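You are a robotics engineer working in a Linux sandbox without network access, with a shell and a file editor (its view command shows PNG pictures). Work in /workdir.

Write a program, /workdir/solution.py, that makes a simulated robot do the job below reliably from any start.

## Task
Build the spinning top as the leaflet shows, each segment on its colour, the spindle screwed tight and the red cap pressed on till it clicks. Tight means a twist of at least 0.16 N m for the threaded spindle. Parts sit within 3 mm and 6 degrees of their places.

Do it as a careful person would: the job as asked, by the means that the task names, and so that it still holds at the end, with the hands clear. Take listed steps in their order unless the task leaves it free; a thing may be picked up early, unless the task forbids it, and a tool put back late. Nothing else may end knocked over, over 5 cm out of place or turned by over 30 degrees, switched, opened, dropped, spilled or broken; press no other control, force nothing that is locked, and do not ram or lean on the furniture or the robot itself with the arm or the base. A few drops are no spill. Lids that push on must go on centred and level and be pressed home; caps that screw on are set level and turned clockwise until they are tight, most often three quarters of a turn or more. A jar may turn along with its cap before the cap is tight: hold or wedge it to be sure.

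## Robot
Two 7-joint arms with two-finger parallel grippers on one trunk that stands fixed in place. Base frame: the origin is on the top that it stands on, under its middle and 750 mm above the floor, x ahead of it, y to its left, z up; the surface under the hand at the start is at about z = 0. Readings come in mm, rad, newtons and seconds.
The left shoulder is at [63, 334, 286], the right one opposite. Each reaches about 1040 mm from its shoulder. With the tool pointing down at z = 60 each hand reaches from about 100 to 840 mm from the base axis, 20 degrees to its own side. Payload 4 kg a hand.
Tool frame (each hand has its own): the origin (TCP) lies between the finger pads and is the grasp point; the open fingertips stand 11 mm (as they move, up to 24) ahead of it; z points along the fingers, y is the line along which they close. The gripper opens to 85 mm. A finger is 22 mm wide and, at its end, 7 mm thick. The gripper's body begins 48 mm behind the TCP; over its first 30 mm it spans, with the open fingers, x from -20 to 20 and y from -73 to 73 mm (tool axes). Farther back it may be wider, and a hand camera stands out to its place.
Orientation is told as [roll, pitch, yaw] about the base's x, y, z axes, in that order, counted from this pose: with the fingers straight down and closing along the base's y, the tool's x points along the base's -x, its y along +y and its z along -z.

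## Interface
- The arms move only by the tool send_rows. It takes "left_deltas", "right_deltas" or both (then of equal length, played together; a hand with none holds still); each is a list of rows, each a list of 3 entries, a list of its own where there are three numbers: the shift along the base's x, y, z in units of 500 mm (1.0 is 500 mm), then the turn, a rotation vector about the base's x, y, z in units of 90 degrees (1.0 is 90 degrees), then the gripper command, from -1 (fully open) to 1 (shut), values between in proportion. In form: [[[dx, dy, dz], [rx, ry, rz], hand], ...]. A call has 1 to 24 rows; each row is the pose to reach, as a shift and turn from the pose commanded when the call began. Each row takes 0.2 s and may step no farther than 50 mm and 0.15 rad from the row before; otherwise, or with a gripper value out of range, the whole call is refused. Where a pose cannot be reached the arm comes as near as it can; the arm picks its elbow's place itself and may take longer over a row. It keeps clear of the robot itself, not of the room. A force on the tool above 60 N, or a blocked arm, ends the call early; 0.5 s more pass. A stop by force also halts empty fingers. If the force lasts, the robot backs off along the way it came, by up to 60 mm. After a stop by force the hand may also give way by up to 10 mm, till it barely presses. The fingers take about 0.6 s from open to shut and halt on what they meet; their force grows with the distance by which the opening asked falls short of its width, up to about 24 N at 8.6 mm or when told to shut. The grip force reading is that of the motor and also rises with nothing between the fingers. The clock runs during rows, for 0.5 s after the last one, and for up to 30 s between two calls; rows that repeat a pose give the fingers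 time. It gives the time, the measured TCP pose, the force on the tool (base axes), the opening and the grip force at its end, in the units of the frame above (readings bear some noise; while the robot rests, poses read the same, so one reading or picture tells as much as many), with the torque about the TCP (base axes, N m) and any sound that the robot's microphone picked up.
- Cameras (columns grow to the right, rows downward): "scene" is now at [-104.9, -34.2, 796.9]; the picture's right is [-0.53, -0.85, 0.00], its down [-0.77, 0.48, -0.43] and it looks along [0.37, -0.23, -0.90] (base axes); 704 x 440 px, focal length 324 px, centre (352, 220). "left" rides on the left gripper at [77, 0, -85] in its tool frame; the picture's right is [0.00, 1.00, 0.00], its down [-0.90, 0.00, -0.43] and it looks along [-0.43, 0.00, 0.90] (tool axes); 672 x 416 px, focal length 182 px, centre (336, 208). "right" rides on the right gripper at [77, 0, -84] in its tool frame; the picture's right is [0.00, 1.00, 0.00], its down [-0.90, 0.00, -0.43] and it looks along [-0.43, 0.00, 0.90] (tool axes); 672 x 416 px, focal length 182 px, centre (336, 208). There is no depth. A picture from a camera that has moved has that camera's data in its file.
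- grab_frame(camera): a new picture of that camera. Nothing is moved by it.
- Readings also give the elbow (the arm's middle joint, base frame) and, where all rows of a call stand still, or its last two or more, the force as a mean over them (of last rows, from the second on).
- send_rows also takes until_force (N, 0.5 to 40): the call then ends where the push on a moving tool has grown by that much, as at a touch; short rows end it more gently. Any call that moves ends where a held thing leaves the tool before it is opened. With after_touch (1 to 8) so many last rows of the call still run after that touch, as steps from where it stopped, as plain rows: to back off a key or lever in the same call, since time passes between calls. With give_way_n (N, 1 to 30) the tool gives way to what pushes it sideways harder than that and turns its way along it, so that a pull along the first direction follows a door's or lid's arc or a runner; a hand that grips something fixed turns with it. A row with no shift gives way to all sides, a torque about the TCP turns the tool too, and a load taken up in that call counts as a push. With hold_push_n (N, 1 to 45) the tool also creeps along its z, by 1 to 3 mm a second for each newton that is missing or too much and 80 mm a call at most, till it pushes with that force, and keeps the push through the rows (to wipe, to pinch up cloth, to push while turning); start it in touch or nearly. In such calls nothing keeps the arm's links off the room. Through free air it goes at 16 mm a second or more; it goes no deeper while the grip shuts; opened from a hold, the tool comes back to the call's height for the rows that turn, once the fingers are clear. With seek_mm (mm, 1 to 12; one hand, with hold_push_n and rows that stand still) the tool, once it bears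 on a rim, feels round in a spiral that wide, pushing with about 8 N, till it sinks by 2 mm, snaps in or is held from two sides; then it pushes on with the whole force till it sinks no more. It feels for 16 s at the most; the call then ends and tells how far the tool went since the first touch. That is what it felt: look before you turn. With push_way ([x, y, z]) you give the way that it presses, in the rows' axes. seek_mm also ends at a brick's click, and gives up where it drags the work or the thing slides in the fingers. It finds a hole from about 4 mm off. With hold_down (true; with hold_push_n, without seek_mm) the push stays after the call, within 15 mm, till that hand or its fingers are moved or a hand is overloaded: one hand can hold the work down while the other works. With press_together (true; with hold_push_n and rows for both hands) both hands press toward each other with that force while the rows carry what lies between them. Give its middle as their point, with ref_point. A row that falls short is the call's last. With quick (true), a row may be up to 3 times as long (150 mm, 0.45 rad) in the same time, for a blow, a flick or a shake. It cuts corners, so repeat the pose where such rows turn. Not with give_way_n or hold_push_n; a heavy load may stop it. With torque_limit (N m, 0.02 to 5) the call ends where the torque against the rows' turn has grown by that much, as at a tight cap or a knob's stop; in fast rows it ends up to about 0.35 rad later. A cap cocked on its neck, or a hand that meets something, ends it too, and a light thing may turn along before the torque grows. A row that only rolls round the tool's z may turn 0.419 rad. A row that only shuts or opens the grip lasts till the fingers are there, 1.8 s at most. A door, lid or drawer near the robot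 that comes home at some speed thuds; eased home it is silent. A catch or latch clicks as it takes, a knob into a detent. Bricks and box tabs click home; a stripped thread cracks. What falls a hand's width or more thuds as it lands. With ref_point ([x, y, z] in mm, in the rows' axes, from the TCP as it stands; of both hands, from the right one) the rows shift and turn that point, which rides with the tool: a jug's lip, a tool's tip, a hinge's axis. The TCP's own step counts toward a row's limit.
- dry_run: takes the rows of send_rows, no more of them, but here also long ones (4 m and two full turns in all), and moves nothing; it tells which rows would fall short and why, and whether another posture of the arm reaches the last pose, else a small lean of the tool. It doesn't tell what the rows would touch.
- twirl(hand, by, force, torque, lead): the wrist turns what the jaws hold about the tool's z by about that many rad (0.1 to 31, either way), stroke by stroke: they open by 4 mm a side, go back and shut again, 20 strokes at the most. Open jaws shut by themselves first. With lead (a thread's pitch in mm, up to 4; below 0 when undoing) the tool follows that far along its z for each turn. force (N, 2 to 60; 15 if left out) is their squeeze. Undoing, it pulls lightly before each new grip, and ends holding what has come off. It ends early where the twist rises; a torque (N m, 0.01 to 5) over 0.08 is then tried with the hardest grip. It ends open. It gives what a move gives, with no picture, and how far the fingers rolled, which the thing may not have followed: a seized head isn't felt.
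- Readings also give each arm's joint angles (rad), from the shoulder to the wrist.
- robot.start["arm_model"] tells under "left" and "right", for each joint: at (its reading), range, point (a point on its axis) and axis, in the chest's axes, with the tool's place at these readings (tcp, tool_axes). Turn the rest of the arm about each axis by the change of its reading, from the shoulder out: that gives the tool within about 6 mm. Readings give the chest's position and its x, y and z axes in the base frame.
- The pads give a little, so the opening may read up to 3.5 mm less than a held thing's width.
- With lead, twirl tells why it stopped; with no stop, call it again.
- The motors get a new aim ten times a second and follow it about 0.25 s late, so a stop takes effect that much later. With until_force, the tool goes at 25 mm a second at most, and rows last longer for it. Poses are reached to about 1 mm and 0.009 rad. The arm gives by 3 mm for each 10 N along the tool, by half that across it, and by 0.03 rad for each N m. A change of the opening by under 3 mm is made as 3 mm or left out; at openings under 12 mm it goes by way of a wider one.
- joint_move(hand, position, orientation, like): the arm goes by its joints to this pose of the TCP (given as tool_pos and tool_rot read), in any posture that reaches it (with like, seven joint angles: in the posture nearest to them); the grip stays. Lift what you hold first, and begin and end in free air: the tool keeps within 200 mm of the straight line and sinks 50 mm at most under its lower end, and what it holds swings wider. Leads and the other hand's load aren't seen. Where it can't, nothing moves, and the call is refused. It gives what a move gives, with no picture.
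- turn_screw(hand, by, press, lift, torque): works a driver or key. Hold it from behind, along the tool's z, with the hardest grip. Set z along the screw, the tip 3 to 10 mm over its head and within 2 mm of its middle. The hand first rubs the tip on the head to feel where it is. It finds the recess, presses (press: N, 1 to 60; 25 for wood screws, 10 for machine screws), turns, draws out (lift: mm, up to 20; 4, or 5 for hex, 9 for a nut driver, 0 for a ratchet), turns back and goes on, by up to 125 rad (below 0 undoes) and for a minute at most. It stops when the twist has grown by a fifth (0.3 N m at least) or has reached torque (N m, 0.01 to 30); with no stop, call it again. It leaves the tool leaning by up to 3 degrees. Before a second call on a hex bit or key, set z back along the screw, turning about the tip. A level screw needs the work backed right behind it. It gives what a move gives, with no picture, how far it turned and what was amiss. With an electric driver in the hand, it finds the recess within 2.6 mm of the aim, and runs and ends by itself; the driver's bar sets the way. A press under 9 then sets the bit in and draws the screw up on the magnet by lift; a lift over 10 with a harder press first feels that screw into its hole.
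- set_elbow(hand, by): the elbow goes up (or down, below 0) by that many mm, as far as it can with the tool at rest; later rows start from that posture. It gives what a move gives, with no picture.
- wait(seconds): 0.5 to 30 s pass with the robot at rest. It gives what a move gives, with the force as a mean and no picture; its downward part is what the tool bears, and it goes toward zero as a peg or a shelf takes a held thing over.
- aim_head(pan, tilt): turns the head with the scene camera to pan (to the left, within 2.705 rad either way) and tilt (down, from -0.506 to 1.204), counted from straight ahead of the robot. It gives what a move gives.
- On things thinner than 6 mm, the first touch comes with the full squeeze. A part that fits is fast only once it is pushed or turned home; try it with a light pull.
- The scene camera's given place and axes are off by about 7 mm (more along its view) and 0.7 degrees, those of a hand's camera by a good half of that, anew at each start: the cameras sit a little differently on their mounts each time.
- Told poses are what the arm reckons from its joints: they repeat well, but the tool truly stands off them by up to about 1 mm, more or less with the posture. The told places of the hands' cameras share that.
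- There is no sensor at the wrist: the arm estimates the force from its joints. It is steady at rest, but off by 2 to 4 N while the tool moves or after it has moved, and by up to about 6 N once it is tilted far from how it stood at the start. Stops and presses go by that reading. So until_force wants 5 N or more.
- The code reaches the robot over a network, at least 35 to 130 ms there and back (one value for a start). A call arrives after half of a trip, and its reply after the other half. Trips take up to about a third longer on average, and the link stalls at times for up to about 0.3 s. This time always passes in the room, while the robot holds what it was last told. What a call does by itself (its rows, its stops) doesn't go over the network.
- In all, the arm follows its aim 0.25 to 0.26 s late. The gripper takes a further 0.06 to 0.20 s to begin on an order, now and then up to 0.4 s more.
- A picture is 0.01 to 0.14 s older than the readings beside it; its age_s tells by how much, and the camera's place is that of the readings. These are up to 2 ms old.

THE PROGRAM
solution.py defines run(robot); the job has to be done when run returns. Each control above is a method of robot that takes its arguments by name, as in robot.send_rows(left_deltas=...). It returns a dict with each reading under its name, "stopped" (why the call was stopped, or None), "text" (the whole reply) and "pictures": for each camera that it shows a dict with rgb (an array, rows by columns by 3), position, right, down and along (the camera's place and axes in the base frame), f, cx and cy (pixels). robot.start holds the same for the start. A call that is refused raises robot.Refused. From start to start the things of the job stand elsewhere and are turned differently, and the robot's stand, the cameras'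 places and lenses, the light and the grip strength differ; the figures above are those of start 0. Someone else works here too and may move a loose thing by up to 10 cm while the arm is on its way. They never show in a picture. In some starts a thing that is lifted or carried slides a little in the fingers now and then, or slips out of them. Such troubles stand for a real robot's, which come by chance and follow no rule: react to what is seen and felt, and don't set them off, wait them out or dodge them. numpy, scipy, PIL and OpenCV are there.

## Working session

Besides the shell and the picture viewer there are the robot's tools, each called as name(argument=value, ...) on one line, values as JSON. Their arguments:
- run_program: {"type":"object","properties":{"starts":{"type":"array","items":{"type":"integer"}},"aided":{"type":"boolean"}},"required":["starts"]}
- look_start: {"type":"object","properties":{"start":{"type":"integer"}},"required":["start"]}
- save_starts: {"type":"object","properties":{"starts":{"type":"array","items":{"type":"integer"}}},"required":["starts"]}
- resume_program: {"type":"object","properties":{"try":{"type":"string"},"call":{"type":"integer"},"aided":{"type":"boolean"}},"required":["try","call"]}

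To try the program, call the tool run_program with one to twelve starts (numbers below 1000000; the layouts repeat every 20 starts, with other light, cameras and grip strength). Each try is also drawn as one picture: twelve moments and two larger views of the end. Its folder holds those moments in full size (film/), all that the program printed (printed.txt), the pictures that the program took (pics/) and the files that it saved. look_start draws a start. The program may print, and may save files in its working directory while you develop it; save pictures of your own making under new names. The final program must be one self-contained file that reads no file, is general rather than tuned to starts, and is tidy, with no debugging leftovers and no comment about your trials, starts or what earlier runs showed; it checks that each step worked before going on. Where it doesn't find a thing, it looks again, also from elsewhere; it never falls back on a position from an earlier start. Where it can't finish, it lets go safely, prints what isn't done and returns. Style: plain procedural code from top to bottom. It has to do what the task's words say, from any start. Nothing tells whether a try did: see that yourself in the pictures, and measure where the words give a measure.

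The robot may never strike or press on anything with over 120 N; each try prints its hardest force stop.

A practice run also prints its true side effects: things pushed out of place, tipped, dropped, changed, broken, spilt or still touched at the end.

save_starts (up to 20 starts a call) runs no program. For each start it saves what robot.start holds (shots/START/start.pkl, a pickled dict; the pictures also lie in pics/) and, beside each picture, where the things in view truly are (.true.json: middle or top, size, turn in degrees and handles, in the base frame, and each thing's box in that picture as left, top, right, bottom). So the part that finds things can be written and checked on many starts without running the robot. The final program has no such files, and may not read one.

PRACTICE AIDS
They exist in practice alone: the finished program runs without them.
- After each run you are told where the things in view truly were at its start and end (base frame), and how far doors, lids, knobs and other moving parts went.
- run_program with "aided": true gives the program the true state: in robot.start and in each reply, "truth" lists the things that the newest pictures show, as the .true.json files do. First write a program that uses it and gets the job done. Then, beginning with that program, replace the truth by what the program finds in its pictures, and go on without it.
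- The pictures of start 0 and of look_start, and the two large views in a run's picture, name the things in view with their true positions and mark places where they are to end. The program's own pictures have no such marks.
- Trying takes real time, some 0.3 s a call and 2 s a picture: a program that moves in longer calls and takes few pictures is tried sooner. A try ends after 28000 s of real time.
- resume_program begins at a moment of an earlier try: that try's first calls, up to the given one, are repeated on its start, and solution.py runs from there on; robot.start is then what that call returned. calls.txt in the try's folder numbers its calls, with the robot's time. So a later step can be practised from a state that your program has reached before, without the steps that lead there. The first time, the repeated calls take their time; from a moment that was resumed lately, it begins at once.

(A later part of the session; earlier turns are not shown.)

```bash
cd /workdir && ls runs/045_start6 runs/045_start6/film | head -40; sed -n 1,60p runs/045_start6/log.txt | cut -c1-220
```

```text
runs/045_start6:
calls.txt
film
film.png
k01_ballast_measure.pkl
k02_ballast_measure.pkl
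k03_ballast_grip.pkl
k04_ballast_after.pkl
k05_ballast_after.pkl
k06_ballast_after.pkl
k07_ballast_inspect.pkl
k08_ballast_inspect.pkl
k09_ballast_measure.pkl
k10_ballast_measure.pkl
k11_ballast_measure.pkl
k12_ballast_measure.pkl
k13_ballast_grip.pkl
k14_ballast_hold.pkl
k15_ballast_inspect.pkl
k16_ballast_inspect.pkl
k17_ballast_inspect.pkl
k18_ballast_measure.pkl
k19_ballast_measure.pkl
k20_ballast_grip.pkl
k21_ballast_hold.pkl
k22_ballast_inspect.pkl
k23_ballast_inspect.pkl
k24_ballast_inspect.pkl
k25_ballast_measure.pkl
k26_ballast_measure.pkl
k27_ballast_grip.pkl
k28_ballast_hold.pkl
k29_ballast_after.pkl
k30_red_measure.pkl
k31_red_measure.pkl
k32_red_grip.pkl
k33_red_after.pkl
k34_red_after.pkl
k35_red_after.pkl
k36_red_inspect.pkl
  joints left [-0.667, -0.047, 0.106, 1.67, 0.007, 1.518, -0.007]
  joints right [-0.658, -0.049, 0.117, 1.672, 0.003, 1.518, 0.003]
calibrated left [ 0.22 -0.6   3.3 ] [-0.22 -0.16 -0.11] [293.46  60.04   0.04] -89.81 0.96 51.0
  joints right [-0.691, -0.047, 0.086, 1.67, 0.005, 1.518, 0.002]
calibrated right [ 0.05 -2.13  0.5 ] [-0.09 -0.03  0.03] [291.64  60.28   0.01] -90.37 0.92 84.8
search ('ballast', 'red', 'yellow', 'blue', 'lid', 'spindle', 'sleeve', 'cap') {'blue': [299.0, 252.0], 'yellow': [97.0, 197.0], 'sleeve': [327.0, -170.0], 'spindle': [204.0, -50.0], 'ballast': [168.0, 304.0], 'cap': [24
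search ['ballast'] {'ballast': [167.0, 302.0], 'yellow': [97.0, 197.0], 'blue': [298.0, 252.0], 'red': [331.0, 475.0], 'sleeve': [328.0, -172.0], 'cap': [248.0, -145.0], 'spindle': [203.0, -53.0], 'lid': [531.0, -288.0]}
plan ballast right 135 0 fit [166.99, 301.6, 34.4, 2.26, 0.0]
  measure ballast 1 [([168.21, 300.51, 0.0], -6, 0, 0.95), ([168.13, 300.56, 0.0], 0, 0, 0.92)] 102.9 ('TRUE', [170.0, 300.0, 13.0], 121.0, 0)
  closer [ 0.78 -0.25] 0.6 ('TRUE', [170.0, 300.0, 13.0], 121.0, 0)
  gripped 18.9 23.7 [ 1.1  1.5 -0.2]
  held [ 0.24  0.22 34.  ] 0.47 ('TRUE', [1.4, -1.4, 0.0], 0, 126.7)
    > send_rows [('heard', 'thud, thud')] 120.6
  HOOK ballast 58.0
    > send_rows [('heard', 'thud')] 121.8
SETBACK the ballast slipped out of the fingers 121.8
  away [array([291.5,  60. , 219.7,  -2.1,  -0. ])] 121.8
  joints right [-0.85, -0.045, -0.068, 1.669, 0.0, 1.517, 0.007]
  rests [('t weight', [23.0, 173.0, 15.0], 16.0, 124)]
  steel [np.float64(0.0), np.float64(0.0), np.float64(0.0)]
  anyhow ballast [(0.99, 0.31, 168), (0.97, 0.28, 167), (0.95, 0.27, 10), (0.93, 0.26, 3)] [258.1   77.59  49.77] ('TRUE', [23.0, 173.0, 15.0], 16.0, 124)
  joints right [-0.705, -0.044, 0.072, 1.669, 0.005, 1.52, 0.003]
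search ['ballast'] {'lid': [528.0, -287.0], 'blue': [297.0, 251.0], 'sleeve': [327.0, -171.0], 'red': [330.0, 475.0], 'spindle': [205.0, -50.0], 'ballast': [13.0, 177.0], 'cap': [247.0, -141.0], 'yellow': [97.0, 197.0]}
  no travel right [ 13.   176.1  100.5   -3.41   0.  ] [ 12.65 176.56 100.     4.97   0.  ] [19.55  2.52]
  measure ballast 2 [([31.67, 167.82, 21.16], -206, 123, 0.58), ([31.72, 167.84, 21.16], -206, 123, 0.57)] 224.6 ('TRUE', [23.0, 173.0, 15.0], 16.0, 124)
  anyhow ballast [(0.16, 0.35, 102), (0.12, 0.31, 100), (0.1, 0.29, 102), (0.04, 0.34, 86)] [ 25.65 174.15   3.41] ('TRUE', [23.0, 173.0, 15.0], 16.0, 124)
plan ballast right 180 0 0 [29.4, 168.91, 29.14, 5.84, 0.0]
  measure ballast 1 [([31.65, 167.27, 21.16], -208, 123, 0.91), ([31.85, 167.38, 21.16], -207, 123, 0.91)] 233.2 ('TRUE', [23.0, 173.0, 15.0], 16.0, 124)
  closer [-0.19  0.95] 0.37 ('TRUE', [23.0, 173.0, 15.0], 16.0, 124)
  joints right [-0.628, -0.049, 0.141, 1.672, 0.009, 1.52, -0.007]
plan ballast left 0 -30 -30 [35.63, 165.18, 31.67, 2.66, -0.52]
  measure ballast 1 [([31.96, 168.61, 21.16], -205, 123, 1.13), ([31.96, 168.6, 21.16], -206, 123, 1.11)] 269.8 ('TRUE', [23.0, 173.0, 15.0], 16.0, 124)
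  closer [-0.21 -0.  ] 0.72 ('TRUE', [23.0, 173.0, 15.0], 16.0, 124)
  gripped 43.7 23.9 [ 1.5 -0.7  2.6]
  held [ 1.27 -0.38 11.09] 0.61 ('TRUE', [0.7, 0.5, -1.5], 124, 39.4)
  aside [ 350.07 -283.59   31.41    0.26   -0.52]
  hold 43.7 0.85 0.83 [-0.   0.2 -0.1] [0. 0. 0.] 292.7 ('TRUE', [0.7, 0.3, -1.0], 124, 39.8) 
  down [ 0.53 -0.71  0.29] [-3.2 -0.8  3.2] True
  joints left [-0.771, -0.047, 0.01, 1.67, 0.0, 1.517, 0.01]
  measure ballast 3 [([352.0, -271.71, 21.16], -5, 123, 0.53), ([352.07, -271.65, 21.16], -5, 123, 0.53)] 334.2 ('TRUE', [363.0, -274.0, 14.0], -113.0, 123)
  anyhow ballast [(-0.02, 0.44, 84), (-0.05, 0.4, 84), (-0.06, 0.39, 83), (-0.09, 0.37, 83)] [ 365.86 -272.03   -5.17] ('TRUE', [363.0, -274.0, 14.0], -113.0, 123)
plan ballast right 180 -30 70 [361.56, -272.58, 31.67, 3.05, -0.53]
  measure ballast 1 [([352.54, -272.42, 21.16], -3, 123, 0.79)] 348.2 ('TRUE', [363.0, -274.0, 14.0], -113.0, 123)
  closer [-0.92  0.49] 0.73 ('TRUE', [363.0, -274.0, 14.0], -113.0, 123)
  gripped 43.1 23.4 [1.3 1.1 1.4]
  held [-3.25  0.12 14.01] 0.46 ('TRUE', [-0.3, 0.5, -0.9], 123, 71.9)
  aside [ 579.46 -438.55   20.2     1.31    1.22]
  hold 43.1 0.20 0.54 [-2.7  0.   1. ] [0. 0. 0.] 372.0 ('TRUE', [0.6, -0.3, -0.6], 23, -59.7) SLID
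  down [-0.06 -0.25 -0.7 ] [2.4 3.8 7.8] False
  measure ballast 3 [([574.16, -449.84, 0.0], 0, 0, 0.7), ([574.18, -449.85, 0.0], 0, 0, 0.69)] 411.1 ('TRUE', [575.0, -451.0, 13.0], -162.0, 0)
plan ballast right 0 0 fit [574.16, -449.84, 34.4, -1.83, 0.0]
  measure ballast 1 [([574.17, -450.56, 0.0], 0, 0, 1.12), ([574.19, -450.54, 0.0], 0, 0, 1.12)] 416.3 ('TRUE', [575.0, -451.0, 13.0], -162.0, 0)
  closer [0.19 0.03] 0.67 ('TRUE', [575.0, -451.0, 13.0], -162.0, 0)
  gripped 18.9 23.4 [ 0.9 -0.6  1.8]
  held [-0.47 -0.05 34.  ] 0.43 ('TRUE', [-1.5, 0.6, 0.0], 0, -56.9)
  hold 18.9 0.27 0.59 [-0.  -0.1 -1.3] [0. 0. 0.] 436.7 ('TRUE', [0.8, 1.5, -0.4], 0, -57.5) SLID
  body [ 0.09 -0.17] 0.1 1.0
  over [ 0.11  0.68 69.28] 441.0
  down [290.94  60.49  55.9 ] [0.4 0.4 1.3] hand): the force on the tool changed by as mu 18.9 446.5
  steel [np.float64(0.93)]
```

```bash
cd /workdir && cat src/e_job.py
```

```text
# ---------------------------------------------------------------- keeping track of the parts

def settle():
    """Gives each loose part the likeliest place at which it has been sighted."""
    things = {}
    for _, name, place in sorted(job["sightings"], key=lambda sighting: -sighting[0]):
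        middle = middle_of(name, place)
        taken = [np.linalg.norm((middle - middle_of(n, p))[:2]) < (58 if "lid" in (n, name) else 20)
                 for n, p in things.items()]
        wrong = [n == name and np.linalg.norm((middle - spot)[:2]) < 25 for n, spot in job["mistakes"]]
        if name in job["loose"] and name not in things and not any(taken + wrong):
            things[name] = place
    job["things"] = things


def notice(view, names=None):
    """Notes where a view shows the loose parts."""
    trust = 1.0 if view["camera"] == "scene" else 0.88
    for name in job["loose"] if names is None else names:
        job["sightings"] += [(trust * share, name, place) for share, place in find_part(view, name)]
    settle()


def record(name, place):
    """Notes a part's place as known, or with None as unknown."""
    job["sightings"] = [sighting for sighting in job["sightings"] if sighting[1] != name]
    if place is not None:
        job["sightings"].append((1.0, name, place))
        job["mistakes"] = [mistake for mistake in job["mistakes"] if mistake[0] != name]
    settle()


def lose_track(name):
    """Notes that a part has left the fingers: it may lie anyhow on the mat, or sit on the top."""
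    job["holding"], job["top"] = None, max(job["top"], LANDING_Z[name] + height_of(name))
    job["unsure"].add(name)
    record(name, None)


def measured(name):
    return any(share >= 1 and n == name for share, n, _ in job["sightings"])


def doubt(name):
    """Notes that a part may lie anyhow; a place at which it was only sighted is taken for a mistake."""
    if not measured(name):
        job["mistakes"].append((name, middle_of(name, job["things"][name])))
    job["unsure"].add(name)
    record(name, None)


def well_known(name):
    return any(share > 0.5 and place is job["things"].get(name) for share, _, place in job["sightings"])


def search(names):
    """Looks over the mat from more and more places until the parts have been sighted."""
    for outward in (0.0, -0.9, 1.3, -1.7, 0.6, 2.0):
        for hand in job["hands"]:
            if all(well_known(name) for name in names):
                break
            if travel(hand, station(hand, outward, 330.0, 270.0)):
                notice(look(hand))
                notice(look("scene"))
                park(hand)
    log("search", names, {n: p[:2, 3].round().tolist() for n, p in job["things"].items()})  # DEV


def find_fixtures():
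    """Finds the mat, the leaflet and the body, and takes the hands out of the way."""
    first = look("scene")
    job["mat"] = find_mat(first)
    for hand in HANDS:
        shift(hand, UP * max(0.0, 380 - tool_frame(hand)[2, 3]), 40)
    for hand in sorted(HANDS, key=lambda h: -SIDE[h] * tool_frame(h)[1, 3]) * 2:
        if hand in job["away"] and go_home(hand):
            job["away"].discard(hand)
    job["parked"] = {hand: arm_capsules(hand) for hand in HANDS}
    views = [first]
    for pan in (0.0, -0.5, 0.5):
        call("aim_head", pan=pan, tilt=1.2)
        views.insert(0, look("scene"))
        job["mat"], leaflet = find_mat(views[0]), find_leaflet(views[0])
        if leaflet is not None:
            job["leaflet"] = leaflet
            body = find_body(views[0])
            if body is not None:
                job["body"] = {camera: body for camera in job["mount"]}
                return views
    raise Setback("the body or the leaflet is not to be seen")


def views_round(hand, place, z):
    """Views from three sides, with the open hand at a height over a place."""
    poses = np.array([np.r_[place[:2, 3], z, heading, 0.0] for heading in HEADINGS])
    park(other(hand))
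    angles, easy, views = postures(hand, poses)[0], np.flatnonzero(pose_costs(hand, poses, 85) < 4), []
    set_grip(hand, 85.0)
    for wrist in (-1.9, 0.0, 1.9) if len(easy) else ():
        if travel(hand, poses[easy[np.argmin(abs(angles[easy, 6] - wrist))]]):
            views.append(look(hand))
    return views


def handiest(place):
    """The hands in the order in which they reach a place with ease."""
    return sorted(job["hands"], key=lambda hand: abs(np.linalg.norm(place[:2, 3] - shoulder(hand)[:2]) - 430))


def calibrate(hand):
    """Looks at the body from three sides, which gives its place and the hand camera's error."""
    views = views_round(hand, job["body"][hand], POST_Z + 44)
    park(hand)
    starts = [find_body(view) for view in views]
    starts = [start for start in starts if start is not None]
    if len(views) < 2 or not starts:
        return None
    mount, body, quality = fit_mount(views, starts[len(starts) // 2])
    log("calibrated", hand, mount[:3].round(2), np.degrees(mount[3:]).round(2), body[:3, 3].round(2), round(np.degrees(bearing(body[:3, 0])), 2), round(quality, 2), job["reading"]["clock"])  # DEV
    if quality < 0.6:
        return None
    job["mount"][hand], job["body"][hand] = mount, body
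    return [mounted(view, mount) for view in views]


def survey():
    """Finds everything on the table and calibrates the cameras on the body."""
    job.update(hands=[], body={}, sightings=[], mount={camera: np.zeros(6) for camera in HANDS + ("scene",)})
    scene_views, hand_views = find_fixtures(), []
    for hand in HANDS:
        views = calibrate(hand) or calibrate(hand)
        if views:
            job["hands"].append(hand)
            hand_views += views
    if not job["hands"]:
        raise Setback("the body could not be measured")
    off = (job["body"][job["hands"][0]] - job["body"]["scene"])[:3, 3] * (1, 1, 0)
    job["mount"]["scene"] = np.r_[off @ scene_views[0]["told"][:3, :3], 0, 0, 0]
    job["body"]["scene"] = job["body"][job["hands"][0]]
    job["leaflet"][:2] += off[:2]
    job["mat"] += np.repeat(off[:2], 2)
    for view in scene_views:
        notice(mounted(view, job["mount"]["scene"]))
    for view in hand_views:
        notice(view)
    search(ORDER)


# ---------------------------------------------------------------- taking a part

def table_spread(name, place):
    """How far off a resting part may be, in shift and turn."""
    return 4, 4, 0, 0, 0, 0.15 * has_heading(name, place)


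def measure(views, name, habit=0.25):
    """A part's frame on the mat from close views; habit favours the way in which it was thought to rest."""
    expected = job["things"][name]
    found = [sighting for view in views for sighting in find_part(view, name, middle_of(name, expected), 135.0)]
    starts = [place for _, place in sorted(found, key=lambda sighting: -sighting[0])[:4 * len(views)]]
    if name in ("ballast", "cap"):
        middles = [middle_of(name, place) for place in starts[:2]]
        if len(views) > 1:
            middles += [middle_of(name, expected), np.mean(middles + [middle_of(name, expected)], axis=0)]
        starts = [rest for middle in middles for rest in every_rest(name, middle)]
    starts.append(expected)
    if name == "lid":
        starts = [place @ frame(axes=turn_z(k * PI / 9)) for place in starts for k in range(3)]
    fits = []
    for start in starts:
        place, quality = fit_part(views, name, start, table_spread(name, start))
        score = quality + habit * (place[:3, 2] @ expected[:3, 2] > 0.9)
        if name == "cap" and shows_hole(name, place):
            score += np.mean([hole_is_dark(view, place) for view in views]) - 0.5
        fits += [(score, place, quality)] * int(quality > 0.45)
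    log("  measure", name, len(views), [(p[:3, 3].round(2).tolist(), int(round(np.degrees(bearing(p[:3, 1])) - 90)), int(round(np.degrees(lean_of(p)))), float(round(q, 2))) for q, p, _ in sorted(fits, key=lambda f: -f[0])[:2]], job["reading"]["clock"], true_place(name, middle_of(name, expected)))  # DEV
    _, place, quality = max(fits, key=lambda f: f[0], default=(0.0, None, 0.0))
    for view in views: keep("measure" if len(views) == 1 else "inspect", view, name, place if fits else expected)  # DEV
    free = find_anyhow(views, name, np.r_[middle_of(name, expected)[:2], 28], 36) if quality < 0.62 and views[1:] else None
    if free is not None and askew(name, free):
        record(name, free)
        return free
    if place is None and free is not None:
        place = set_down(name, free)
    if place is None:
        doubt(name)
        for view in views:
            notice(view)
        raise Setback("the %s is not where it was seen" % name)
    if name == "lid" or not has_heading(name, place):
        step = PI / 3 if name == "lid" else 1e-3
        turn = wrap(bearing(expected[:3, 1]) - bearing(place[:3, 1]))
        place = frame(place[:3, 3], turn_z(np.round(turn / step) * step) @ place[:3, :3])
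    record(name, place)
    return place


def inspect(name):
    """Looks at a part from several sides, to tell how it has come to rest."""
    place = job["things"][name]
    inward = turn_z(bearing((400, 0) - place[:2, 3]))[:, 0]
    for z, aside in ((100.0, 0), (150.0, 0), (100.0, 70), (230.0, 0), (150.0, 110)):
        for hand in handiest(place):
            views = views_round(hand, frame(aside * inward) @ place, z)
            if len(views) > 1:
                measure(views, name, habit=0.0)
                return


def push_clear(name):
    """Pushes a part that cannot be gripped where it lies to freer mat."""
    place = job["things"][name]
    for _, hand, pose, by in push_plans(name, place)[:12]:
        park(other(hand))
        set_grip(hand, 0.0)
        if travel(hand, raised(pose, 70), then=[pose]):
            job["attempt"] = (name, hand, pose[3])
            log("  push", name, hand, pose, by)  # DEV
            if any(lower(hand, pose[2], 4.0, 8.0) for _ in range(2)):
                shift(hand, by, 4.0, until_force=10.0)
                log("  pushed", pose_now(hand) - pose, force_on(hand))  # DEV
                shift(hand, -0.1 * by)
                record(name, set_down(name, frame(tool_frame(hand)[:3, 3] - pose[:3]) @ place))
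            return


def come_over(name):
    """Brings an open hand just over a part, and returns the plan for taking it."""
    for _ in range(6):
        for hand in filter(twisted, HANDS):
            job["away"].add(hand)
            park(hand)
        place = job["things"][name]
        for hand, turn, pitch, release in grasp_plans(name, place):
            pose = grasp_pose(name, place, turn, pitch)
            park(other(hand))
            set_grip(hand, grip_of(name, place)[0] + SPARE)
            if travel(hand, raised(pose, 70), then=[pose]):
                break
        else:
            if measured(name) and not up_high(name, place):
                push_clear(name)
            elif name in job["unsure"]:
                doubt(name)
            job["unsure"].add(name)
            raise Setback("no way to grip the %s was found" % name)
        log("plan", name, hand, round(np.degrees(turn)), round(np.degrees(pitch)), "fit" if release is None else round(np.degrees(release)), pose.round(2).tolist())  # DEV
        job["attempt"] = (name, hand, pose[3])
        if askew(name, place) or grip_of(name, place) is GRIP_WALL:
            return hand, turn, pitch, release
        view = look(hand)
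        seen = measure([view], name)
        notice(view, [n for n in job["loose"] if n != name])
        pose = grasp_pose(name, seen, turn, pitch)
        turned = abs(lean_of(place) - lean_of(seen)) > 0.2 or abs(wrap(pose[3] - pose_now(hand)[3])) > 0.7
        if turned or has_moved(name, place, seen, 35) or np.isinf(column_costs(hand, [pose], opening_of(hand), (name,))):
            continue
        top = apply(seen, np.vstack(SHAPE[name]))[:, 2].max()
        tips = apply(pose_frame(pose), hand_balls(opening_of(hand))[:36, :3])[:, 2].min()
        follow(hand, steps_between(pose_now(hand), near(hand, raised(pose, np.ceil(top + 5 - tips)))))
        closer = look(hand)
        again, quality = fit_part([closer], name, seen, table_spread(name, seen), (3, 2, 1.5, 1.5))
        keep("measure", closer, name, again)  # DEV
        log("  closer", (again - seen)[:2, 3], round(quality, 2), true_place(name, middle_of(name, seen)))  # DEV
        if quality > 0.42 and np.linalg.norm((again - seen)[:2, 3]) < 2.5:
            record(name, fit_part([view, closer], name, seen, table_spread(name, seen), (2, 1.5, 1.5))[0])
            return hand, turn, pitch, release
        job["failed"].append(job["attempt"])
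        shift(hand, UP * 40)
    raise Setback("the %s does not stay in its place" % name)


def take(name):
    """Grips a part and lifts it; returns the hand, the part's frame in it, and the pitch for setting it down."""
    hand, turn, pitch, release = come_over(name)
    place = job["things"][name]
    pose, width = grasp_pose(name, place, turn, pitch), grip_of(name, place)[0]
    trim(hand, np.r_[pose[:2], tool_frame(hand)[2, 3], pose[3:]])
    if not any(lower(hand, pose[2], 4.0, 8.0) for _ in range(2)):
        raise Setback("the fingers met something over the %s" % name)
    trim(hand, pose)
    set_grip(hand, 0.0)
    log("  gripped", opening_of(hand), job["reading"][hand + "_gripper_force"], force_on(hand))  # DEV
    slack = 20.0 if grip_of(name, place) in (GRIP_FACES, GRIP_EDGES, GRIP_WALL) else 7.0 * askew(name, place)
    if not max(width - 4.0 - slack, 4.0) < opening_of(hand) < width + 2.5 + slack:
        job["missed"].append((name, place))
        raise Setback("the %s is not in the grip" % name)
    view = look(hand)
    held = np.linalg.inv(view["tool"]) @ place
    held[1, 3] -= apply(held, (0, 0, grip_of(name, place)[1]))[1] * (grip_of(name, place) is not GRIP_WALL)
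    seen, quality = fit_held(view, name, held, UP, np.zeros(4), (0.3, 2, 0, 0), (3, 2, 1.5, 1.5))
    if quality > 0.4 and not slack:
        job["jaw middle"][hand] += (0.15 if name in ("lid", "yellow") else 1.0) * np.array([(seen - held)[1, 3], 1.0])
    held[1, 3] += job["jaw middle"][hand][0] / job["jaw middle"][hand][1]
    keep("grip", view, name, view["tool"] @ held)  # DEV
    log("  held", held[:3, 3].round(2), round(quality, 2), true_in_hand(view, name, held))  # DEV
    job["holding"] = (hand, name, held)
    shift(hand, lift_off(name, place))
    return hand, held, release


def check_hold(view):
    """The held part's frame in the tool as a view shows it now, for it may have slid."""
    hand, name, held = job["holding"]
    keep("hold", view, name, view["tool"] @ held)  # DEV
    slid = find_slide(view, name, held)
    log("  hold", opening_of(hand), job["slide log"], job["reading"]["clock"], true_in_hand(view, name, held), "SLID" * (slid is not held))  # DEV
    job["holding"] = (hand, name, slid)
    return slid


def let_go(hand):
    job["holding"] = None
    set_grip(hand, opening_of(hand) + SPARE)


def put_aside(hand, name, held, pitch):
< truncated lines 319-433 >
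...ap(pose[3] - now[3] - 1.3) + 1.3, 0]))
        trim(hand, pose)
    reading = call("twirl", hand=hand, by=by, force=20.0, torque=torque, lead=THREAD_PITCH)
    job["grip"][hand] = 1 - 2 * opening_of(hand) / 85
    look(hand)  # DEV
    log("  twirl", torque, reading["stopped"], round(reading["fingers rolled"], 1), pose_now(hand), reading[hand + "_joint angles"], [(t["yaw"], t["centre"][2]) for t in job["truth"] or () if "spindle" in t["name"] or "body" in t["name"]])  # DEV
    if opening_of(hand) < GRIP["spindle"][0] - 6:
        raise Setback("the spindle's nut is not between the fingers")
    return reading["fingers rolled"], "torque asked" in str(reading["stopped"])


def screw_tight(hand, z):
    """Runs the spindle down from a height, then tightens it in short strokes until the twist has ended two of them.

    Where the fingers slip on the nut, a little less twist is asked for, but never less than LEAST_TWIST.
    """
    seat = frame(UP * SEAT_Z["spindle"]) @ job["body"][hand]
    pose = np.r_[grasp_pose("spindle", seat, 0, 0)[:3], pose_now(hand)[3], 0]
    left, snug, twist, stops = z - SEAT_Z["spindle"], False, TWIST, 0
    log("  start", pose_now(hand), job["reading"][hand + "_joint angles"])  # DEV
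    for _ in range(18):
        by, torque = (0.8, twist) if snug else (31.0, SNUG_TWIST)
        rolled, stopped = twirl_from(hand, raised(pose, max(left, 0.0) + 1), by, torque)
        left -= rolled * THREAD_PITCH / (2 * PI)
        if snug and left < 1.5:
            stops += stopped
            twist = twist if stopped else max(twist - 0.02, LEAST_TWIST)
        else:
            snug = stopped
        if stops == 2:
            return
    raise Setback("the spindle does not come tight")


def press_home(hand):
    """Presses the cap down with the fingertips, harder each time, unless it has clicked."""
    on_top = SEAT_Z["cap"] + height_of("cap") + fingertip(0)
    for push in (20.0, 35.0):
        if "snap" in job["heard"]:
            return
        shift(hand, UP * max(0.0, on_top + 12 - tool_frame(hand)[2, 3]))
        set_grip(hand, 0.0)
        trim(hand, np.r_[job["body"][hand][:2, 3], on_top + 10, pose_now(hand)[3], 0])
        lower(hand, on_top - 0.35 * push - 2, 1.0, push)
        log("  tips", pose_now(hand)[2] - on_top, force_on(hand), job["heard"])  # DEV
    if "snap" not in job["heard"]:
        raise Setback("the cap does not click")


def height_on_top(views, name):
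    """The height at which the views show a part on the top; None unless its outline and colour are at its seat."""
    if name == "ballast":
        for view in views: keep("after", view, name, job["body"]["scene"] @ frame(UP * 55))  # DEV
        log("  steel", [steel_in_bowl(view).round(2) for view in views])  # DEV
        return SEAT_Z[name] if np.mean([steel_in_bowl(view) for view in views]) > 0.72 else None
    seat, travel_left = seat_frames(views[0]["camera"], name)[0], LANDING_Z[name] - SEAT_Z[name]
    spread = (1, 1, travel_left / 2, 0, 0, 0.02 * has_heading(name, seat))
    fits = [fit_part(views, name, frame(UP * z) @ seat, spread) for z in {SEAT_Z[name], LANDING_Z[name]}]
    place, quality = max(fits, key=lambda f: f[1])
    for view in views: keep("after", view, name, place)  # DEV
    log("  after", (place - seat)[:3, 3], round(quality, 2), true_place(name, middle_of(name, place)))  # DEV
    if name == "lid":
        return place[2, 3] if quality > 0.5 else None
    pieces = [apply(place, piece) for piece in SHAPE[name]]
    inside = [coloured_like(view, name)[paint(view, pieces) > paint(view, view["fingers"])] for view in views]
    log("  colour", np.concatenate(inside).mean().round(2))  # DEV
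    return place[2, 3] if quality > 0.3 and np.concatenate(inside).mean() > 0.5 else None


def find_on_top(name):
    """Looks whether a part is on the top; returns the hand that looked and, if it is in its seat, the part's height."""
    record(name, None)
    for hand in handiest(job["body"]["scene"]):
        views = views_round(hand, job["body"][hand], job["top"] + 44)
        if views:
            z = height_on_top(views, name)
            stray = find_anyhow(views, name, apply(job["body"][hand], UP * 98), 60) if z is None and views[1:] else None
            if up_high(name, stray):
                record(name, stray)
            return hand, z
    return None, None


def check_segments():
    """After a mishap, looks whether the segments are still in their seats; one that is not is loose again."""
    fitted = [name for name in SEGMENTS if name in job["built"]]
    if not (job["mishap"] and fitted and "lid" in job["loose"]):
        return
    hand, job["mishap"] = handiest(job["body"]["scene"])[0], False
    views = views_round(hand, job["body"][hand], job["top"] + 44)
    knocked = [name for name in fitted if views and height_on_top(views, name) is None]
    if knocked:
        job["built"] = {name: place for name, place in job["built"].items() if name not in knocked}
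        job["loose"] = [name for name in ORDER if name not in job["built"]]
        job["unsure"].update(knocked)
        raise Setback("a segment has been knocked out of its seat")


def locate(name):
    """Looks afresh for a part on the mat, from more places if need be."""
    for hand in HANDS:
        park(hand)
    job["sightings"] = [(min(share, 0.55), n, place) for share, n, place in job["sightings"]]
    notice(look("scene"))
    search([name])
    if name not in job["things"]:
        job["mistakes"] = []
        job["unsure"].add(name)
        raise Setback("the %s is not to be seen" % name)


def fetch(name):
    """Takes a part, by way of the table if need be, and puts it on the top; returns the hand that did."""
    if not up_high(name, job["things"].get(name)):
        locate(name)
    for _ in range(6):
        if not up_high(name, job["things"][name]):
            check_segments()
            if name in job["unsure"]:
                inspect(name)
        hand, held, release = take(name)
        tip_over(hand, name, release)  # DEV
        if release is None:
            put_on(hand, name, held)
            return hand
        put_aside(hand, name, held, release)
    raise Setback("the %s could not be taken the right way" % name)


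def mount_next():
    """Puts the next part on the top unless it is there, fastens it, and checks that it is in its seat."""
    name = job["loose"][0]
    if GATHER and name in job["unsure"] and name not in job["things"]: gather(name)  # DEV
    on_mat = name in job["things"] and not up_high(name, job["things"][name])
    hand, z = find_on_top(name) if name in job["unsure"] and not on_mat else (None, None)
    if z is None:
        hand, z = fetch(name), LANDING_Z[name]
    elif name == "spindle":
        reach_for_spindle(hand, z)
    if name == "spindle":
        screw_tight(hand, z)
    if name == "cap":
        press_home(hand)
    shift(hand, UP * max(10.0, job["top"] + 50 - tool_frame(hand)[2, 3]))
    z = height_on_top([look(hand)], name)
    if z is None or z > SEAT_Z[name] + 4:
        raise Setback("the %s is not seen in its seat" % name)
    job["loose"].remove(name)
    job["built"][name] = frame(UP * z) @ seat_frames("scene", name)[0]
    settle()


def withdraw():
    """Sets down what is held, and takes the hands away."""
    if job["holding"]:
        hand, name, held = job["holding"]
        shift(hand, UP * max(20.0, safe_height(hand) - 30 - underside(hand, held)))
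        put_aside(hand, name, held, pose_now(hand)[4])
    log("  away", [pose_now(h) for h in job["away"]], job["reading"]["clock"])  # DEV
    for hand in sorted(job["away"]):
        if job["grip"][hand] > 0.99:
            set_grip(hand, opening_of(hand) + SPARE)
        shift(hand, UP * max(0.0, safe_height(hand) - tool_frame(hand)[2, 3]))
        park(hand)
    look("scene"); log("  rests", [(t["name"][-8:], t["centre"], t["yaw"], t["tilt"]) for t in job["truth"] or () if any(("segment" if n in SEGMENTS else n) in t["name"] for n in job["loose"][:1])])  # DEV


def safe_height(hand):
    """The height from which a hand can move off to any side."""
    near_top = np.linalg.norm((tool_frame(hand) - job["body"][hand])[:2, 3]) < 130
    return job["top"] + 45 if near_top else 100.0


def persist(tries, step, *arguments, then=None):
    """Tries a step until it works; after each setback it does what then names."""
    for _ in range(tries):
        try:
            step(*arguments)
            return True
        except (Setback, ValueError, LookupError, cv2.error) as setback:
            print("Setback:", setback)
            job["mishap"] = True
            log("SETBACK", setback, job["reading"]["clock"])  # DEV
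            if not isinstance(setback, Setback): import traceback; print("CRASH", traceback.format_exc())  # DEV
            if "attempt" in job:
                job["unsure"].add(job["attempt"][0])
                job["failed"].append(job.pop("attempt"))
            if then and not persist(3, then):
                break
    return False


def begin(robot):
    job.clear()
    job.update({"robot": robot, "reading": robot.start, "arm model": robot.start["arm_model"], "heard": "",
                "top": POST_Z, "away": set(HANDS), "grip": dict.fromkeys(HANDS, -1.0), "holding": None,
                "jaw middle": {hand: np.array([0.0, 0.15]) for hand in HANDS},
                "loose": list(ORDER), "built": {}, "things": {}, "unsure": set(),
                "mishap": False, "mistakes": [], "missed": [], "failed": []})
    if "arm_model" not in robot.start or not all(h in robot.start.get("pictures", {}) for h in HANDS): robot.start["pictures"] = {c: robot.grab_frame(camera=c)["pictures"][c] for c in HANDS + ("scene",)}  # DEV
    job["camera in tool"] = {hand: np.linalg.inv(tool_frame(hand)) @ told_frame(robot.start["pictures"][hand])
                             for hand in HANDS}


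NEAR = 1  # DEV
def mishap(hand, rows, options):  # DEV
    if not (NEAR and job["holding"]) or options: return rows  # DEV
    dice = job.setdefault("dice", np.random.default_rng(int(abs(job["robot"].start["pictures"]["scene"]["position"][0]) * 100) + DROP_SEED))  # DEV
    name, drops = job["holding"][1], job.setdefault("drops", [])  # DEV
    if ORDER.index(name) < job.setdefault("first drop", dice.choice(FIRST)) or drops.count(name) >= NEAR: return rows  # DEV
    away = np.linalg.norm((np.array([[0, 0, 0]] + [r[0] for r in rows]) * 500 + (tool_frame(hand) - job["body"][hand])[:3, 3])[:, :2], axis=1)  # DEV
    hits = np.flatnonzero((away[1:] < job.setdefault("drop at", dice.uniform(*DROP_AT))) & (away[1:] < away[:-1] - 8))  # DEV
    if not len(hits): return rows  # DEV
    drops.append(name); job.pop("drop at"); wide = 1 - 2 * (opening_of(hand) + 8) / 85  # DEV
    rows = [[r[0], r[1], r[2] if i < hits[0] else wide] for i, r in enumerate((rows + rows[-1:] * 2)[:min(hits[0] + 3, 24)])]  # DEV
    call("send_rows", **{hand + "_deltas": rows}); log("  HOOK", name, away[hits[0] + 1].round())  # DEV
    return [row(hand)]  # DEV
FIRST = (0,)  # DEV
def gather(name):  # DEV
    look("scene"); t = [t for t in job["truth"] if ("segment" if name in SEGMENTS else name) in t["name"] and np.linalg.norm((t["centre"] - job["body"]["scene"][:3, 3])[:2]) < 120]  # DEV
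    stray = [t for t in t if t["centre"][2] > 26 and not (t["tilt"] < 3 and abs(np.linalg.norm((t["centre"] - job["body"]["scene"][:3, 3])[:2]) - 30 * (name in SEGMENTS)) < 3)]  # DEV
    if not stray: return  # DEV
    for hand in job["hands"]:  # DEV
        for z in (44, 90):  # DEV
            for view in views_round(hand, job["body"][hand], job["top"] + z): keep("stray%s%d" % (hand, z), view, name, None)  # DEV
    print("STRAY", name, stray); raise KeyboardInterrupt  # DEV
GATHER = 0  # DEV
DROP_SEED = 0  # DEV
DROP_AT = (5, 95)  # DEV
TIP = ()  # DEV
def tip_over(hand, name, release):  # DEV
    if name not in TIP or release is not None or name in job.setdefault("tipped", set()): return  # DEV
    dice = job.setdefault("dice", np.random.default_rng(int(abs(job["robot"].start["pictures"]["scene"]["position"][0]) * 100) + DROP_SEED))  # DEV
    job["tipped"].add(name); shift(hand, UP * 45)  # DEV
    for _ in range(20):  # DEV
        around = dice.uniform(0, 2 * PI); turn = np.array([np.cos(around), np.sin(around), 0]) * 1.1  # DEV
        rows = [row(hand, (0, 0, 0), turn * k / 10) for k in range(1, 11)]  # DEV
        end = nudge(tool_frame(hand), np.r_[0, 0, 0, turn]); balls = hand_balls(40); pts = apply(end, balls[:, :3])  # DEV
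        if (np.minimum(np.minimum(gap_to_room(pts, (name,)), gap_to_robot(pts, MAST)), pts[:, 2]) - balls[:, 3]).min() > 15 and "short" not in job["robot"].dry_run(**{hand + "_deltas": rows})["text"]: break  # DEV
    else: return  # DEV
    call("send_rows", **{hand + "_deltas": rows}); call("send_rows", **{hand + "_deltas": [[[0, 0, 0], [0, 0, 0], -0.2]]}); log("  TIP", name, turn)  # DEV
    send(hand, [row(hand, (0, 0, 0), -turn * k / 10) for k in range(1, 11)])  # DEV


def log(*words):  # DEV
    with open("log.txt", "a") as file: print(*words, file=file)  # DEV


def true_thing(name, near):  # DEV
    things = [t for t in job.get("truth") or () if ("segment" if name in SEGMENTS else name) in t["name"]]  # DEV
    return min(things, key=lambda t: np.linalg.norm(t["centre"] - near), default=None)  # DEV


def true_place(name, near):  # DEV
    t = true_thing(name, near)  # DEV
    return ("TRUE", t["centre"], t["yaw"], t["tilt"]) if t else ""  # DEV


def true_in_hand(view, name, held):  # DEV
    points = np.vstack(SHAPE[name]); middle = apply(view["tool"] @ held, (points.min(0) + points.max(0)) / 2)  # DEV
    t = true_thing(name, middle)  # DEV
    return ("TRUE", ((t["centre"] - middle) @ view["tool"][:3, :3]).round(1).tolist(), t["tilt"], round(float(np.degrees(wrap(np.radians(t["yaw"]) - bearing((view["tool"] @ held)[:3, 0])))), 1)) if t else ""  # DEV


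def keep(tag, view, name, place):  # DEV
    import pickle  # DEV
    job["kept"] = job.get("kept", 0) + 1  # DEV
    pickle.dump(({k: (v.astype(np.uint8) if k == "rgb" else v) for k, v in view.items() if k not in ("colours", "hidden", "screen")}, name, place, {k: v for k, v in job.items() if k in ("body", "mat", "leaflet", "top", "truth")}), open("k%02d_%s_%s.pkl" % (job["kept"], name, tag), "wb"))  # DEV


def let_go_here():
    """Lowers what is still held until it rests on something, and opens the fingers."""
    hand = job["holding"][0]
    lower(hand, 20.0, 4.0)
    let_go(hand)


def run(robot):
    begin(robot)
    np.set_printoptions(precision=2, suppress=True, linewidth=200)  # DEV
    if persist(3, survey):
        for _ in range(2 * len(ORDER)):
            if not job["loose"] or not persist(12, mount_next, then=withdraw):
                break
        if not persist(2, withdraw) and job["holding"]:
            persist(1, let_go_here)
            persist(2, withdraw)
    print("Not done: " + ", ".join(job["loose"]) if job["loose"] else "The top is built.")
```

View /workdir/runs/045_start6/film.png

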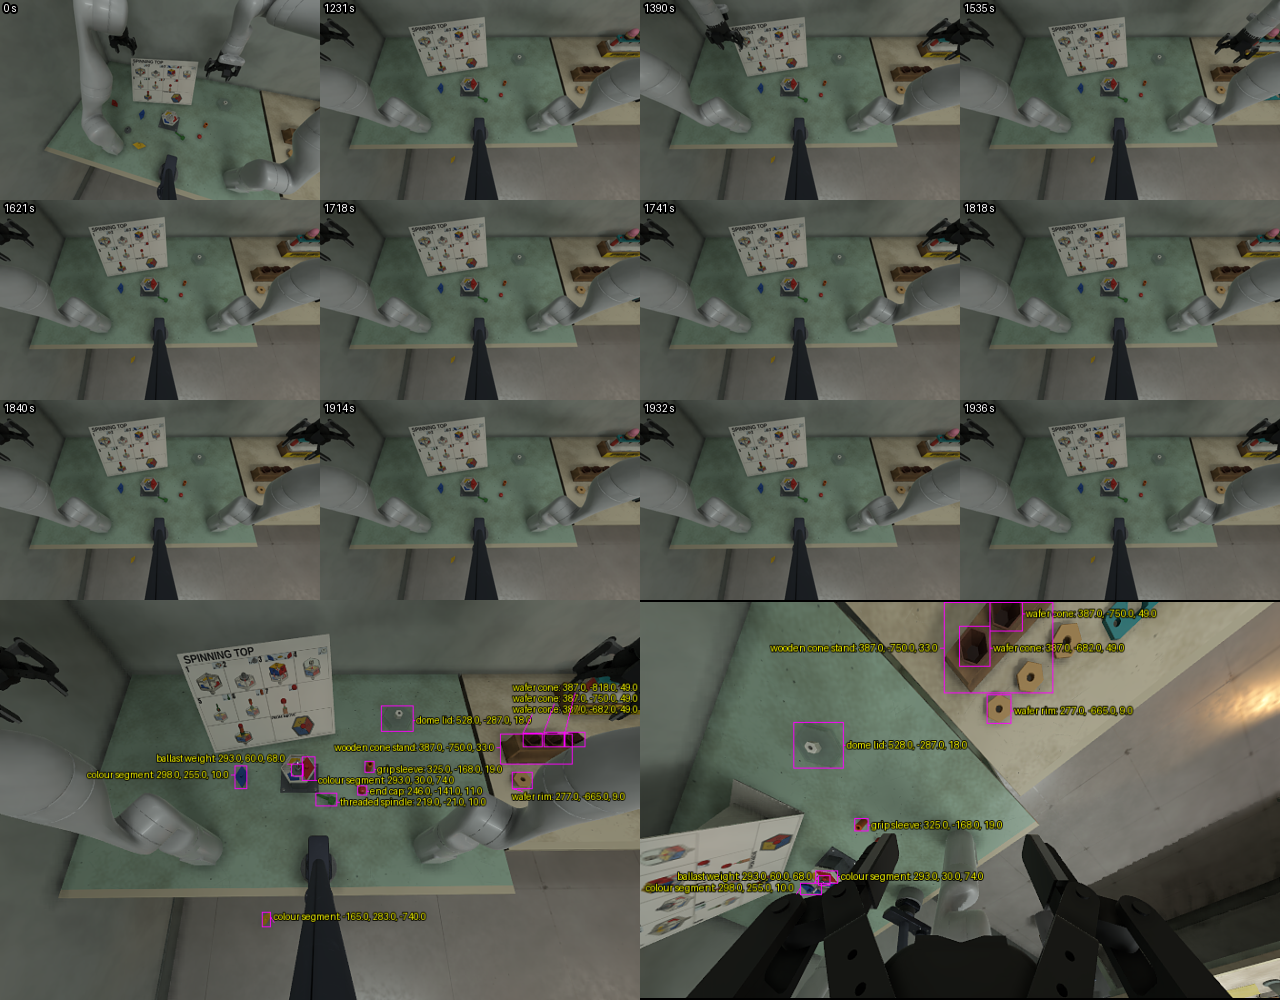

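```bash
cd /workdir && sed -n 315,440p src/e_job.py; ls runs/045_start6/pics | head -40
```

```text
    set_grip(hand, opening_of(hand) + SPARE)


def put_aside(hand, name, held, pitch):
    """Sets a held part down on a free spot."""
    load = load_points(name, held)
    for pose in spare_places(hand, name, held, pose_now(hand), pitch, opening_of(hand)):
        if travel(hand, raised(pose, 25), (name,), load, then=[pose]):
            break
    else:
        raise Setback("there is no free spot for the %s" % name)
    log("  aside", pose.round(2))  # DEV
    held = held if name == "lid" else check_hold(look(hand))
    pose = on_table(name, held, pose)
    trim(hand, raised(pose, 8))
    for _ in range(2):
        if tool_frame(hand)[2, 3] > pose[2] + 1.5:
            lower(hand, pose[2] - 2, 1.0, 5.0)
    log("  down", (pose_now(hand) - pose)[:3].round(2), force_on(hand), bool(job["reading"]["stopped"]))  # DEV
    record(name, set_down(name, tool_frame(hand) @ held))
    let_go(hand)
    shift(hand, tool_frame(hand)[:3, 2] * (-80 if name == "lid" else -30), 10.0, until_force=12.0)
    shift(hand, UP * 60)


# ---------------------------------------------------------------- fitting a part

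THREAD_PITCH = 1.25
# Twists in N m: where the spindle first sits snugly, what it is tightened to, and the least that will do.
SNUG_TWIST, TWIST, LEAST_TWIST = 0.08, 0.25, 0.19


def underside(hand, held):
    return (tool_frame(hand) @ held)[2, 3]


def carry_low(hand, name, held, pose):
    """Brings a held part close to the stand just over the mat, so that it cannot fall far on the way."""
    now, load = pose_now(hand), load_points(name, held)
    back = np.linalg.norm((now - pose)[:2])
    spots = [np.r_[pose[:2] + (now - pose)[:2] * away / back, pose[2] - SEAT_Z[name] + z, heading, 0.0]
             for heading in (pose[3], now[3]) for away in (145, 185) for z in (30, 58) if back > away + 20]
    for spot in spots:
        if pose_costs(hand, [spot], opening_of(hand), (name,), load)[0] < 2.5 and travel(hand, spot, (name,), load):
            return


def bring_over(hand, name, held):
    """Carries a held part to just over its seat, and returns that seat."""
    rise = job["top"] + HOVER - SEAT_Z[name]
    for _, seat in easy_seats(hand, name, held)[:8]:
        pose = pose_of(seat @ np.linalg.inv(held))
        carry_low(hand, name, held, pose)
        if travel(hand, raised(pose, rise), (name,), load_points(name, held), then=[pose]):
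            return seat
    raise Setback("no way to the top was found for the %s" % name)


def aim_at(hand, name, held, seat):
    """Lines a held part up just over the post, or a segment just over the rim."""
    pose = pose_of(seat @ np.linalg.inv(held))
    follow(hand, steps_between(pose_now(hand), near(hand, np.r_[pose[:2], pose_now(hand)[2], pose[3:]])))
    pose = raised(pose, 20 if name in SEGMENTS else round(job["top"] + 8 - SEAT_Z[name]))
    if lower(hand, pose[2], 5.0, 8.0) or lower(hand, pose[2], 5.0, 8.0):
        trim(hand, pose)


def slide_down(hand, name, seat):
    """Lowers a held part into its seat. Where it stops early, it feels for the post or aims a little differently."""
    for outward in (0.0, -1.0, 1.0):
        view = look(hand)
        held = check_hold(view)
        body = body_seen(view, name, held) if name in ORDER[:5] else job["body"][hand]
        aim = body @ np.linalg.inv(job["body"][hand]) @ seat @ frame((outward * (name in SEGMENTS), 0, 0))
        aim_at(hand, name, held, aim)
        log("  over", (tool_frame(hand) @ held - aim)[:3, 3], job["reading"]["clock"])  # DEV
        for feel in (False, False) + (True, False) * (name not in SEGMENTS):
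            if feel:
                send(hand, [row(hand)] * 2, hold_push_n=8.0, seek_mm=3.0)
                log("  seek", job["reading"]["stopped"])  # DEV
            else:
                lower(hand, tool_frame(hand)[2, 3] - underside(hand, held) + LANDING_Z[name] - 3, 3.0, 7.0)
            log("  down", (tool_frame(hand) @ held)[:3, 3], force_on(hand), job["reading"]["stopped"] and job["reading"]["stopped"][25:70], opening_of(hand), job["reading"]["clock"])  # DEV
            if underside(hand, held) < LANDING_Z[name] + (1.4 if name == "spindle" else 3.0):
                return
        shift(hand, UP * round(job["top"] + HOVER - underside(hand, held)))
    raise Setback("the %s does not go down into its seat" % name)


def put_on(hand, name, held):
    """Carries a held part to the top and leaves it in its seat; a well centred spindle stays in the grip."""
    seat = bring_over(hand, name, held)
    job["heard"] = ""
    slide_down(hand, name, seat)
    if name == "cap":
        lower(hand, tool_frame(hand)[2, 3] - 6, 1.0, 13.0)
        log("  press", pose_now(hand), force_on(hand), job["heard"])  # DEV
    centred = abs(job["holding"][2][0, 3]) < 1.0
    lose_track(name)
    if not (name == "spindle" and centred):
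        let_go(hand)


def reach_for_spindle(hand, z):
    """Brings the open fingers round the nut of the spindle that stands on the post."""
    place = frame(UP * z) @ job["body"][hand]
    pose = grasp_pose("spindle", place, 0, 0)
    held = np.linalg.inv(pose_frame(pose)) @ place
    set_grip(hand, GRIP["spindle"][0] + SPARE)
    aim_at(hand, "spindle", held, bring_over(hand, "spindle", held))
    if not any(lower(hand, pose[2], 4.0, 8.0) for _ in range(2)):
        raise Setback("the fingers met something over the spindle")


def twirl_from(hand, pose, by, torque):
    """Centres open fingers on the nut anew and turns it; returns how far they rolled and whether the twist ended it."""
    if job["grip"][hand] < 1:
        now = pose_now(hand)
        follow(hand, steps_between(now, np.r_[pose[:3], now[3] + wrap(pose[3] - now[3] - 1.3) + 1.3, 0]))
        trim(hand, pose)
    reading = call("twirl", hand=hand, by=by, force=20.0, torque=torque, lead=THREAD_PITCH)
    job["grip"][hand] = 1 - 2 * opening_of(hand) / 85
    look(hand)  # DEV
    log("  twirl", torque, reading["stopped"], round(reading["fingers rolled"], 1), pose_now(hand), reading[hand + "_joint angles"], [(t["yaw"], t["centre"][2]) for t in job["truth"] or () if "spindle" in t["name"] or "body" in t["name"]])  # DEV
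    if opening_of(hand) < GRIP["spindle"][0] - 6:
        raise Setback("the spindle's nut is not between the fingers")
000_left.json
000_left.png
000_right.json
000_right.png
000_scene.json
000_scene.png
001_scene.json
001_scene.png
009_scene.json
009_scene.png
015_left.json
015_left.png
021_left.json
021_left.png
027_left.json
027_left.png
039_right.json
039_right.png
045_right.json
045_right.png
051_right.json
051_right.png
059_scene.json
059_scene.png
069_right.json
069_right.png
071_right.json
071_right.png
078_right.json
078_right.png
096_scene.json
096_scene.png
1003_left.json
1003_left.png
1004_scene.json
1004_scene.png
1011_right.json
1011_right.png
1012_scene.json
1012_scene.png
```

View /workdir/runs/045_start6/pics/096_scene.png

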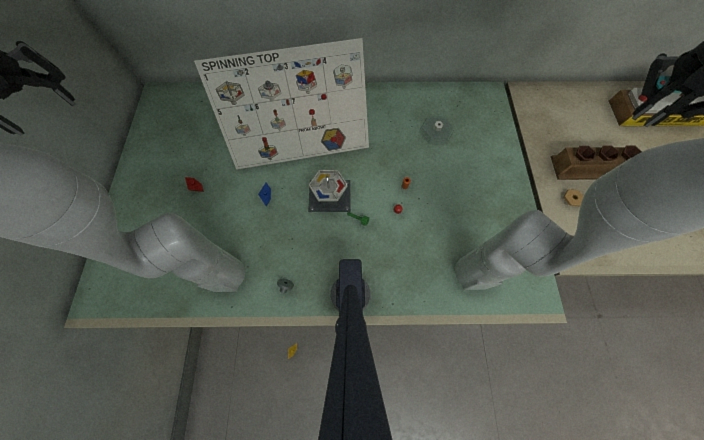

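```bash
cd /workdir && ls runs/045_start6/pics | grep scene.png | sort -n | head -20; grep -n "heard" runs/045_start6/log.txt | head
```

```text
000_scene.png
001_scene.png
009_scene.png
059_scene.png
096_scene.png
120_scene.png
124_scene.png
130_scene.png
137_scene.png
322_scene.png
349_scene.png
372_scene.png
415_scene.png
416_scene.png
566_scene.png
592_scene.png
614_scene.png
618_scene.png
624_scene.png
631_scene.png
13:    > send_rows [('heard', 'thud, thud')] 120.6
15:    > send_rows [('heard', 'thud')] 121.8
68:    > send_rows [('heard', 'thud')] 487.0
```

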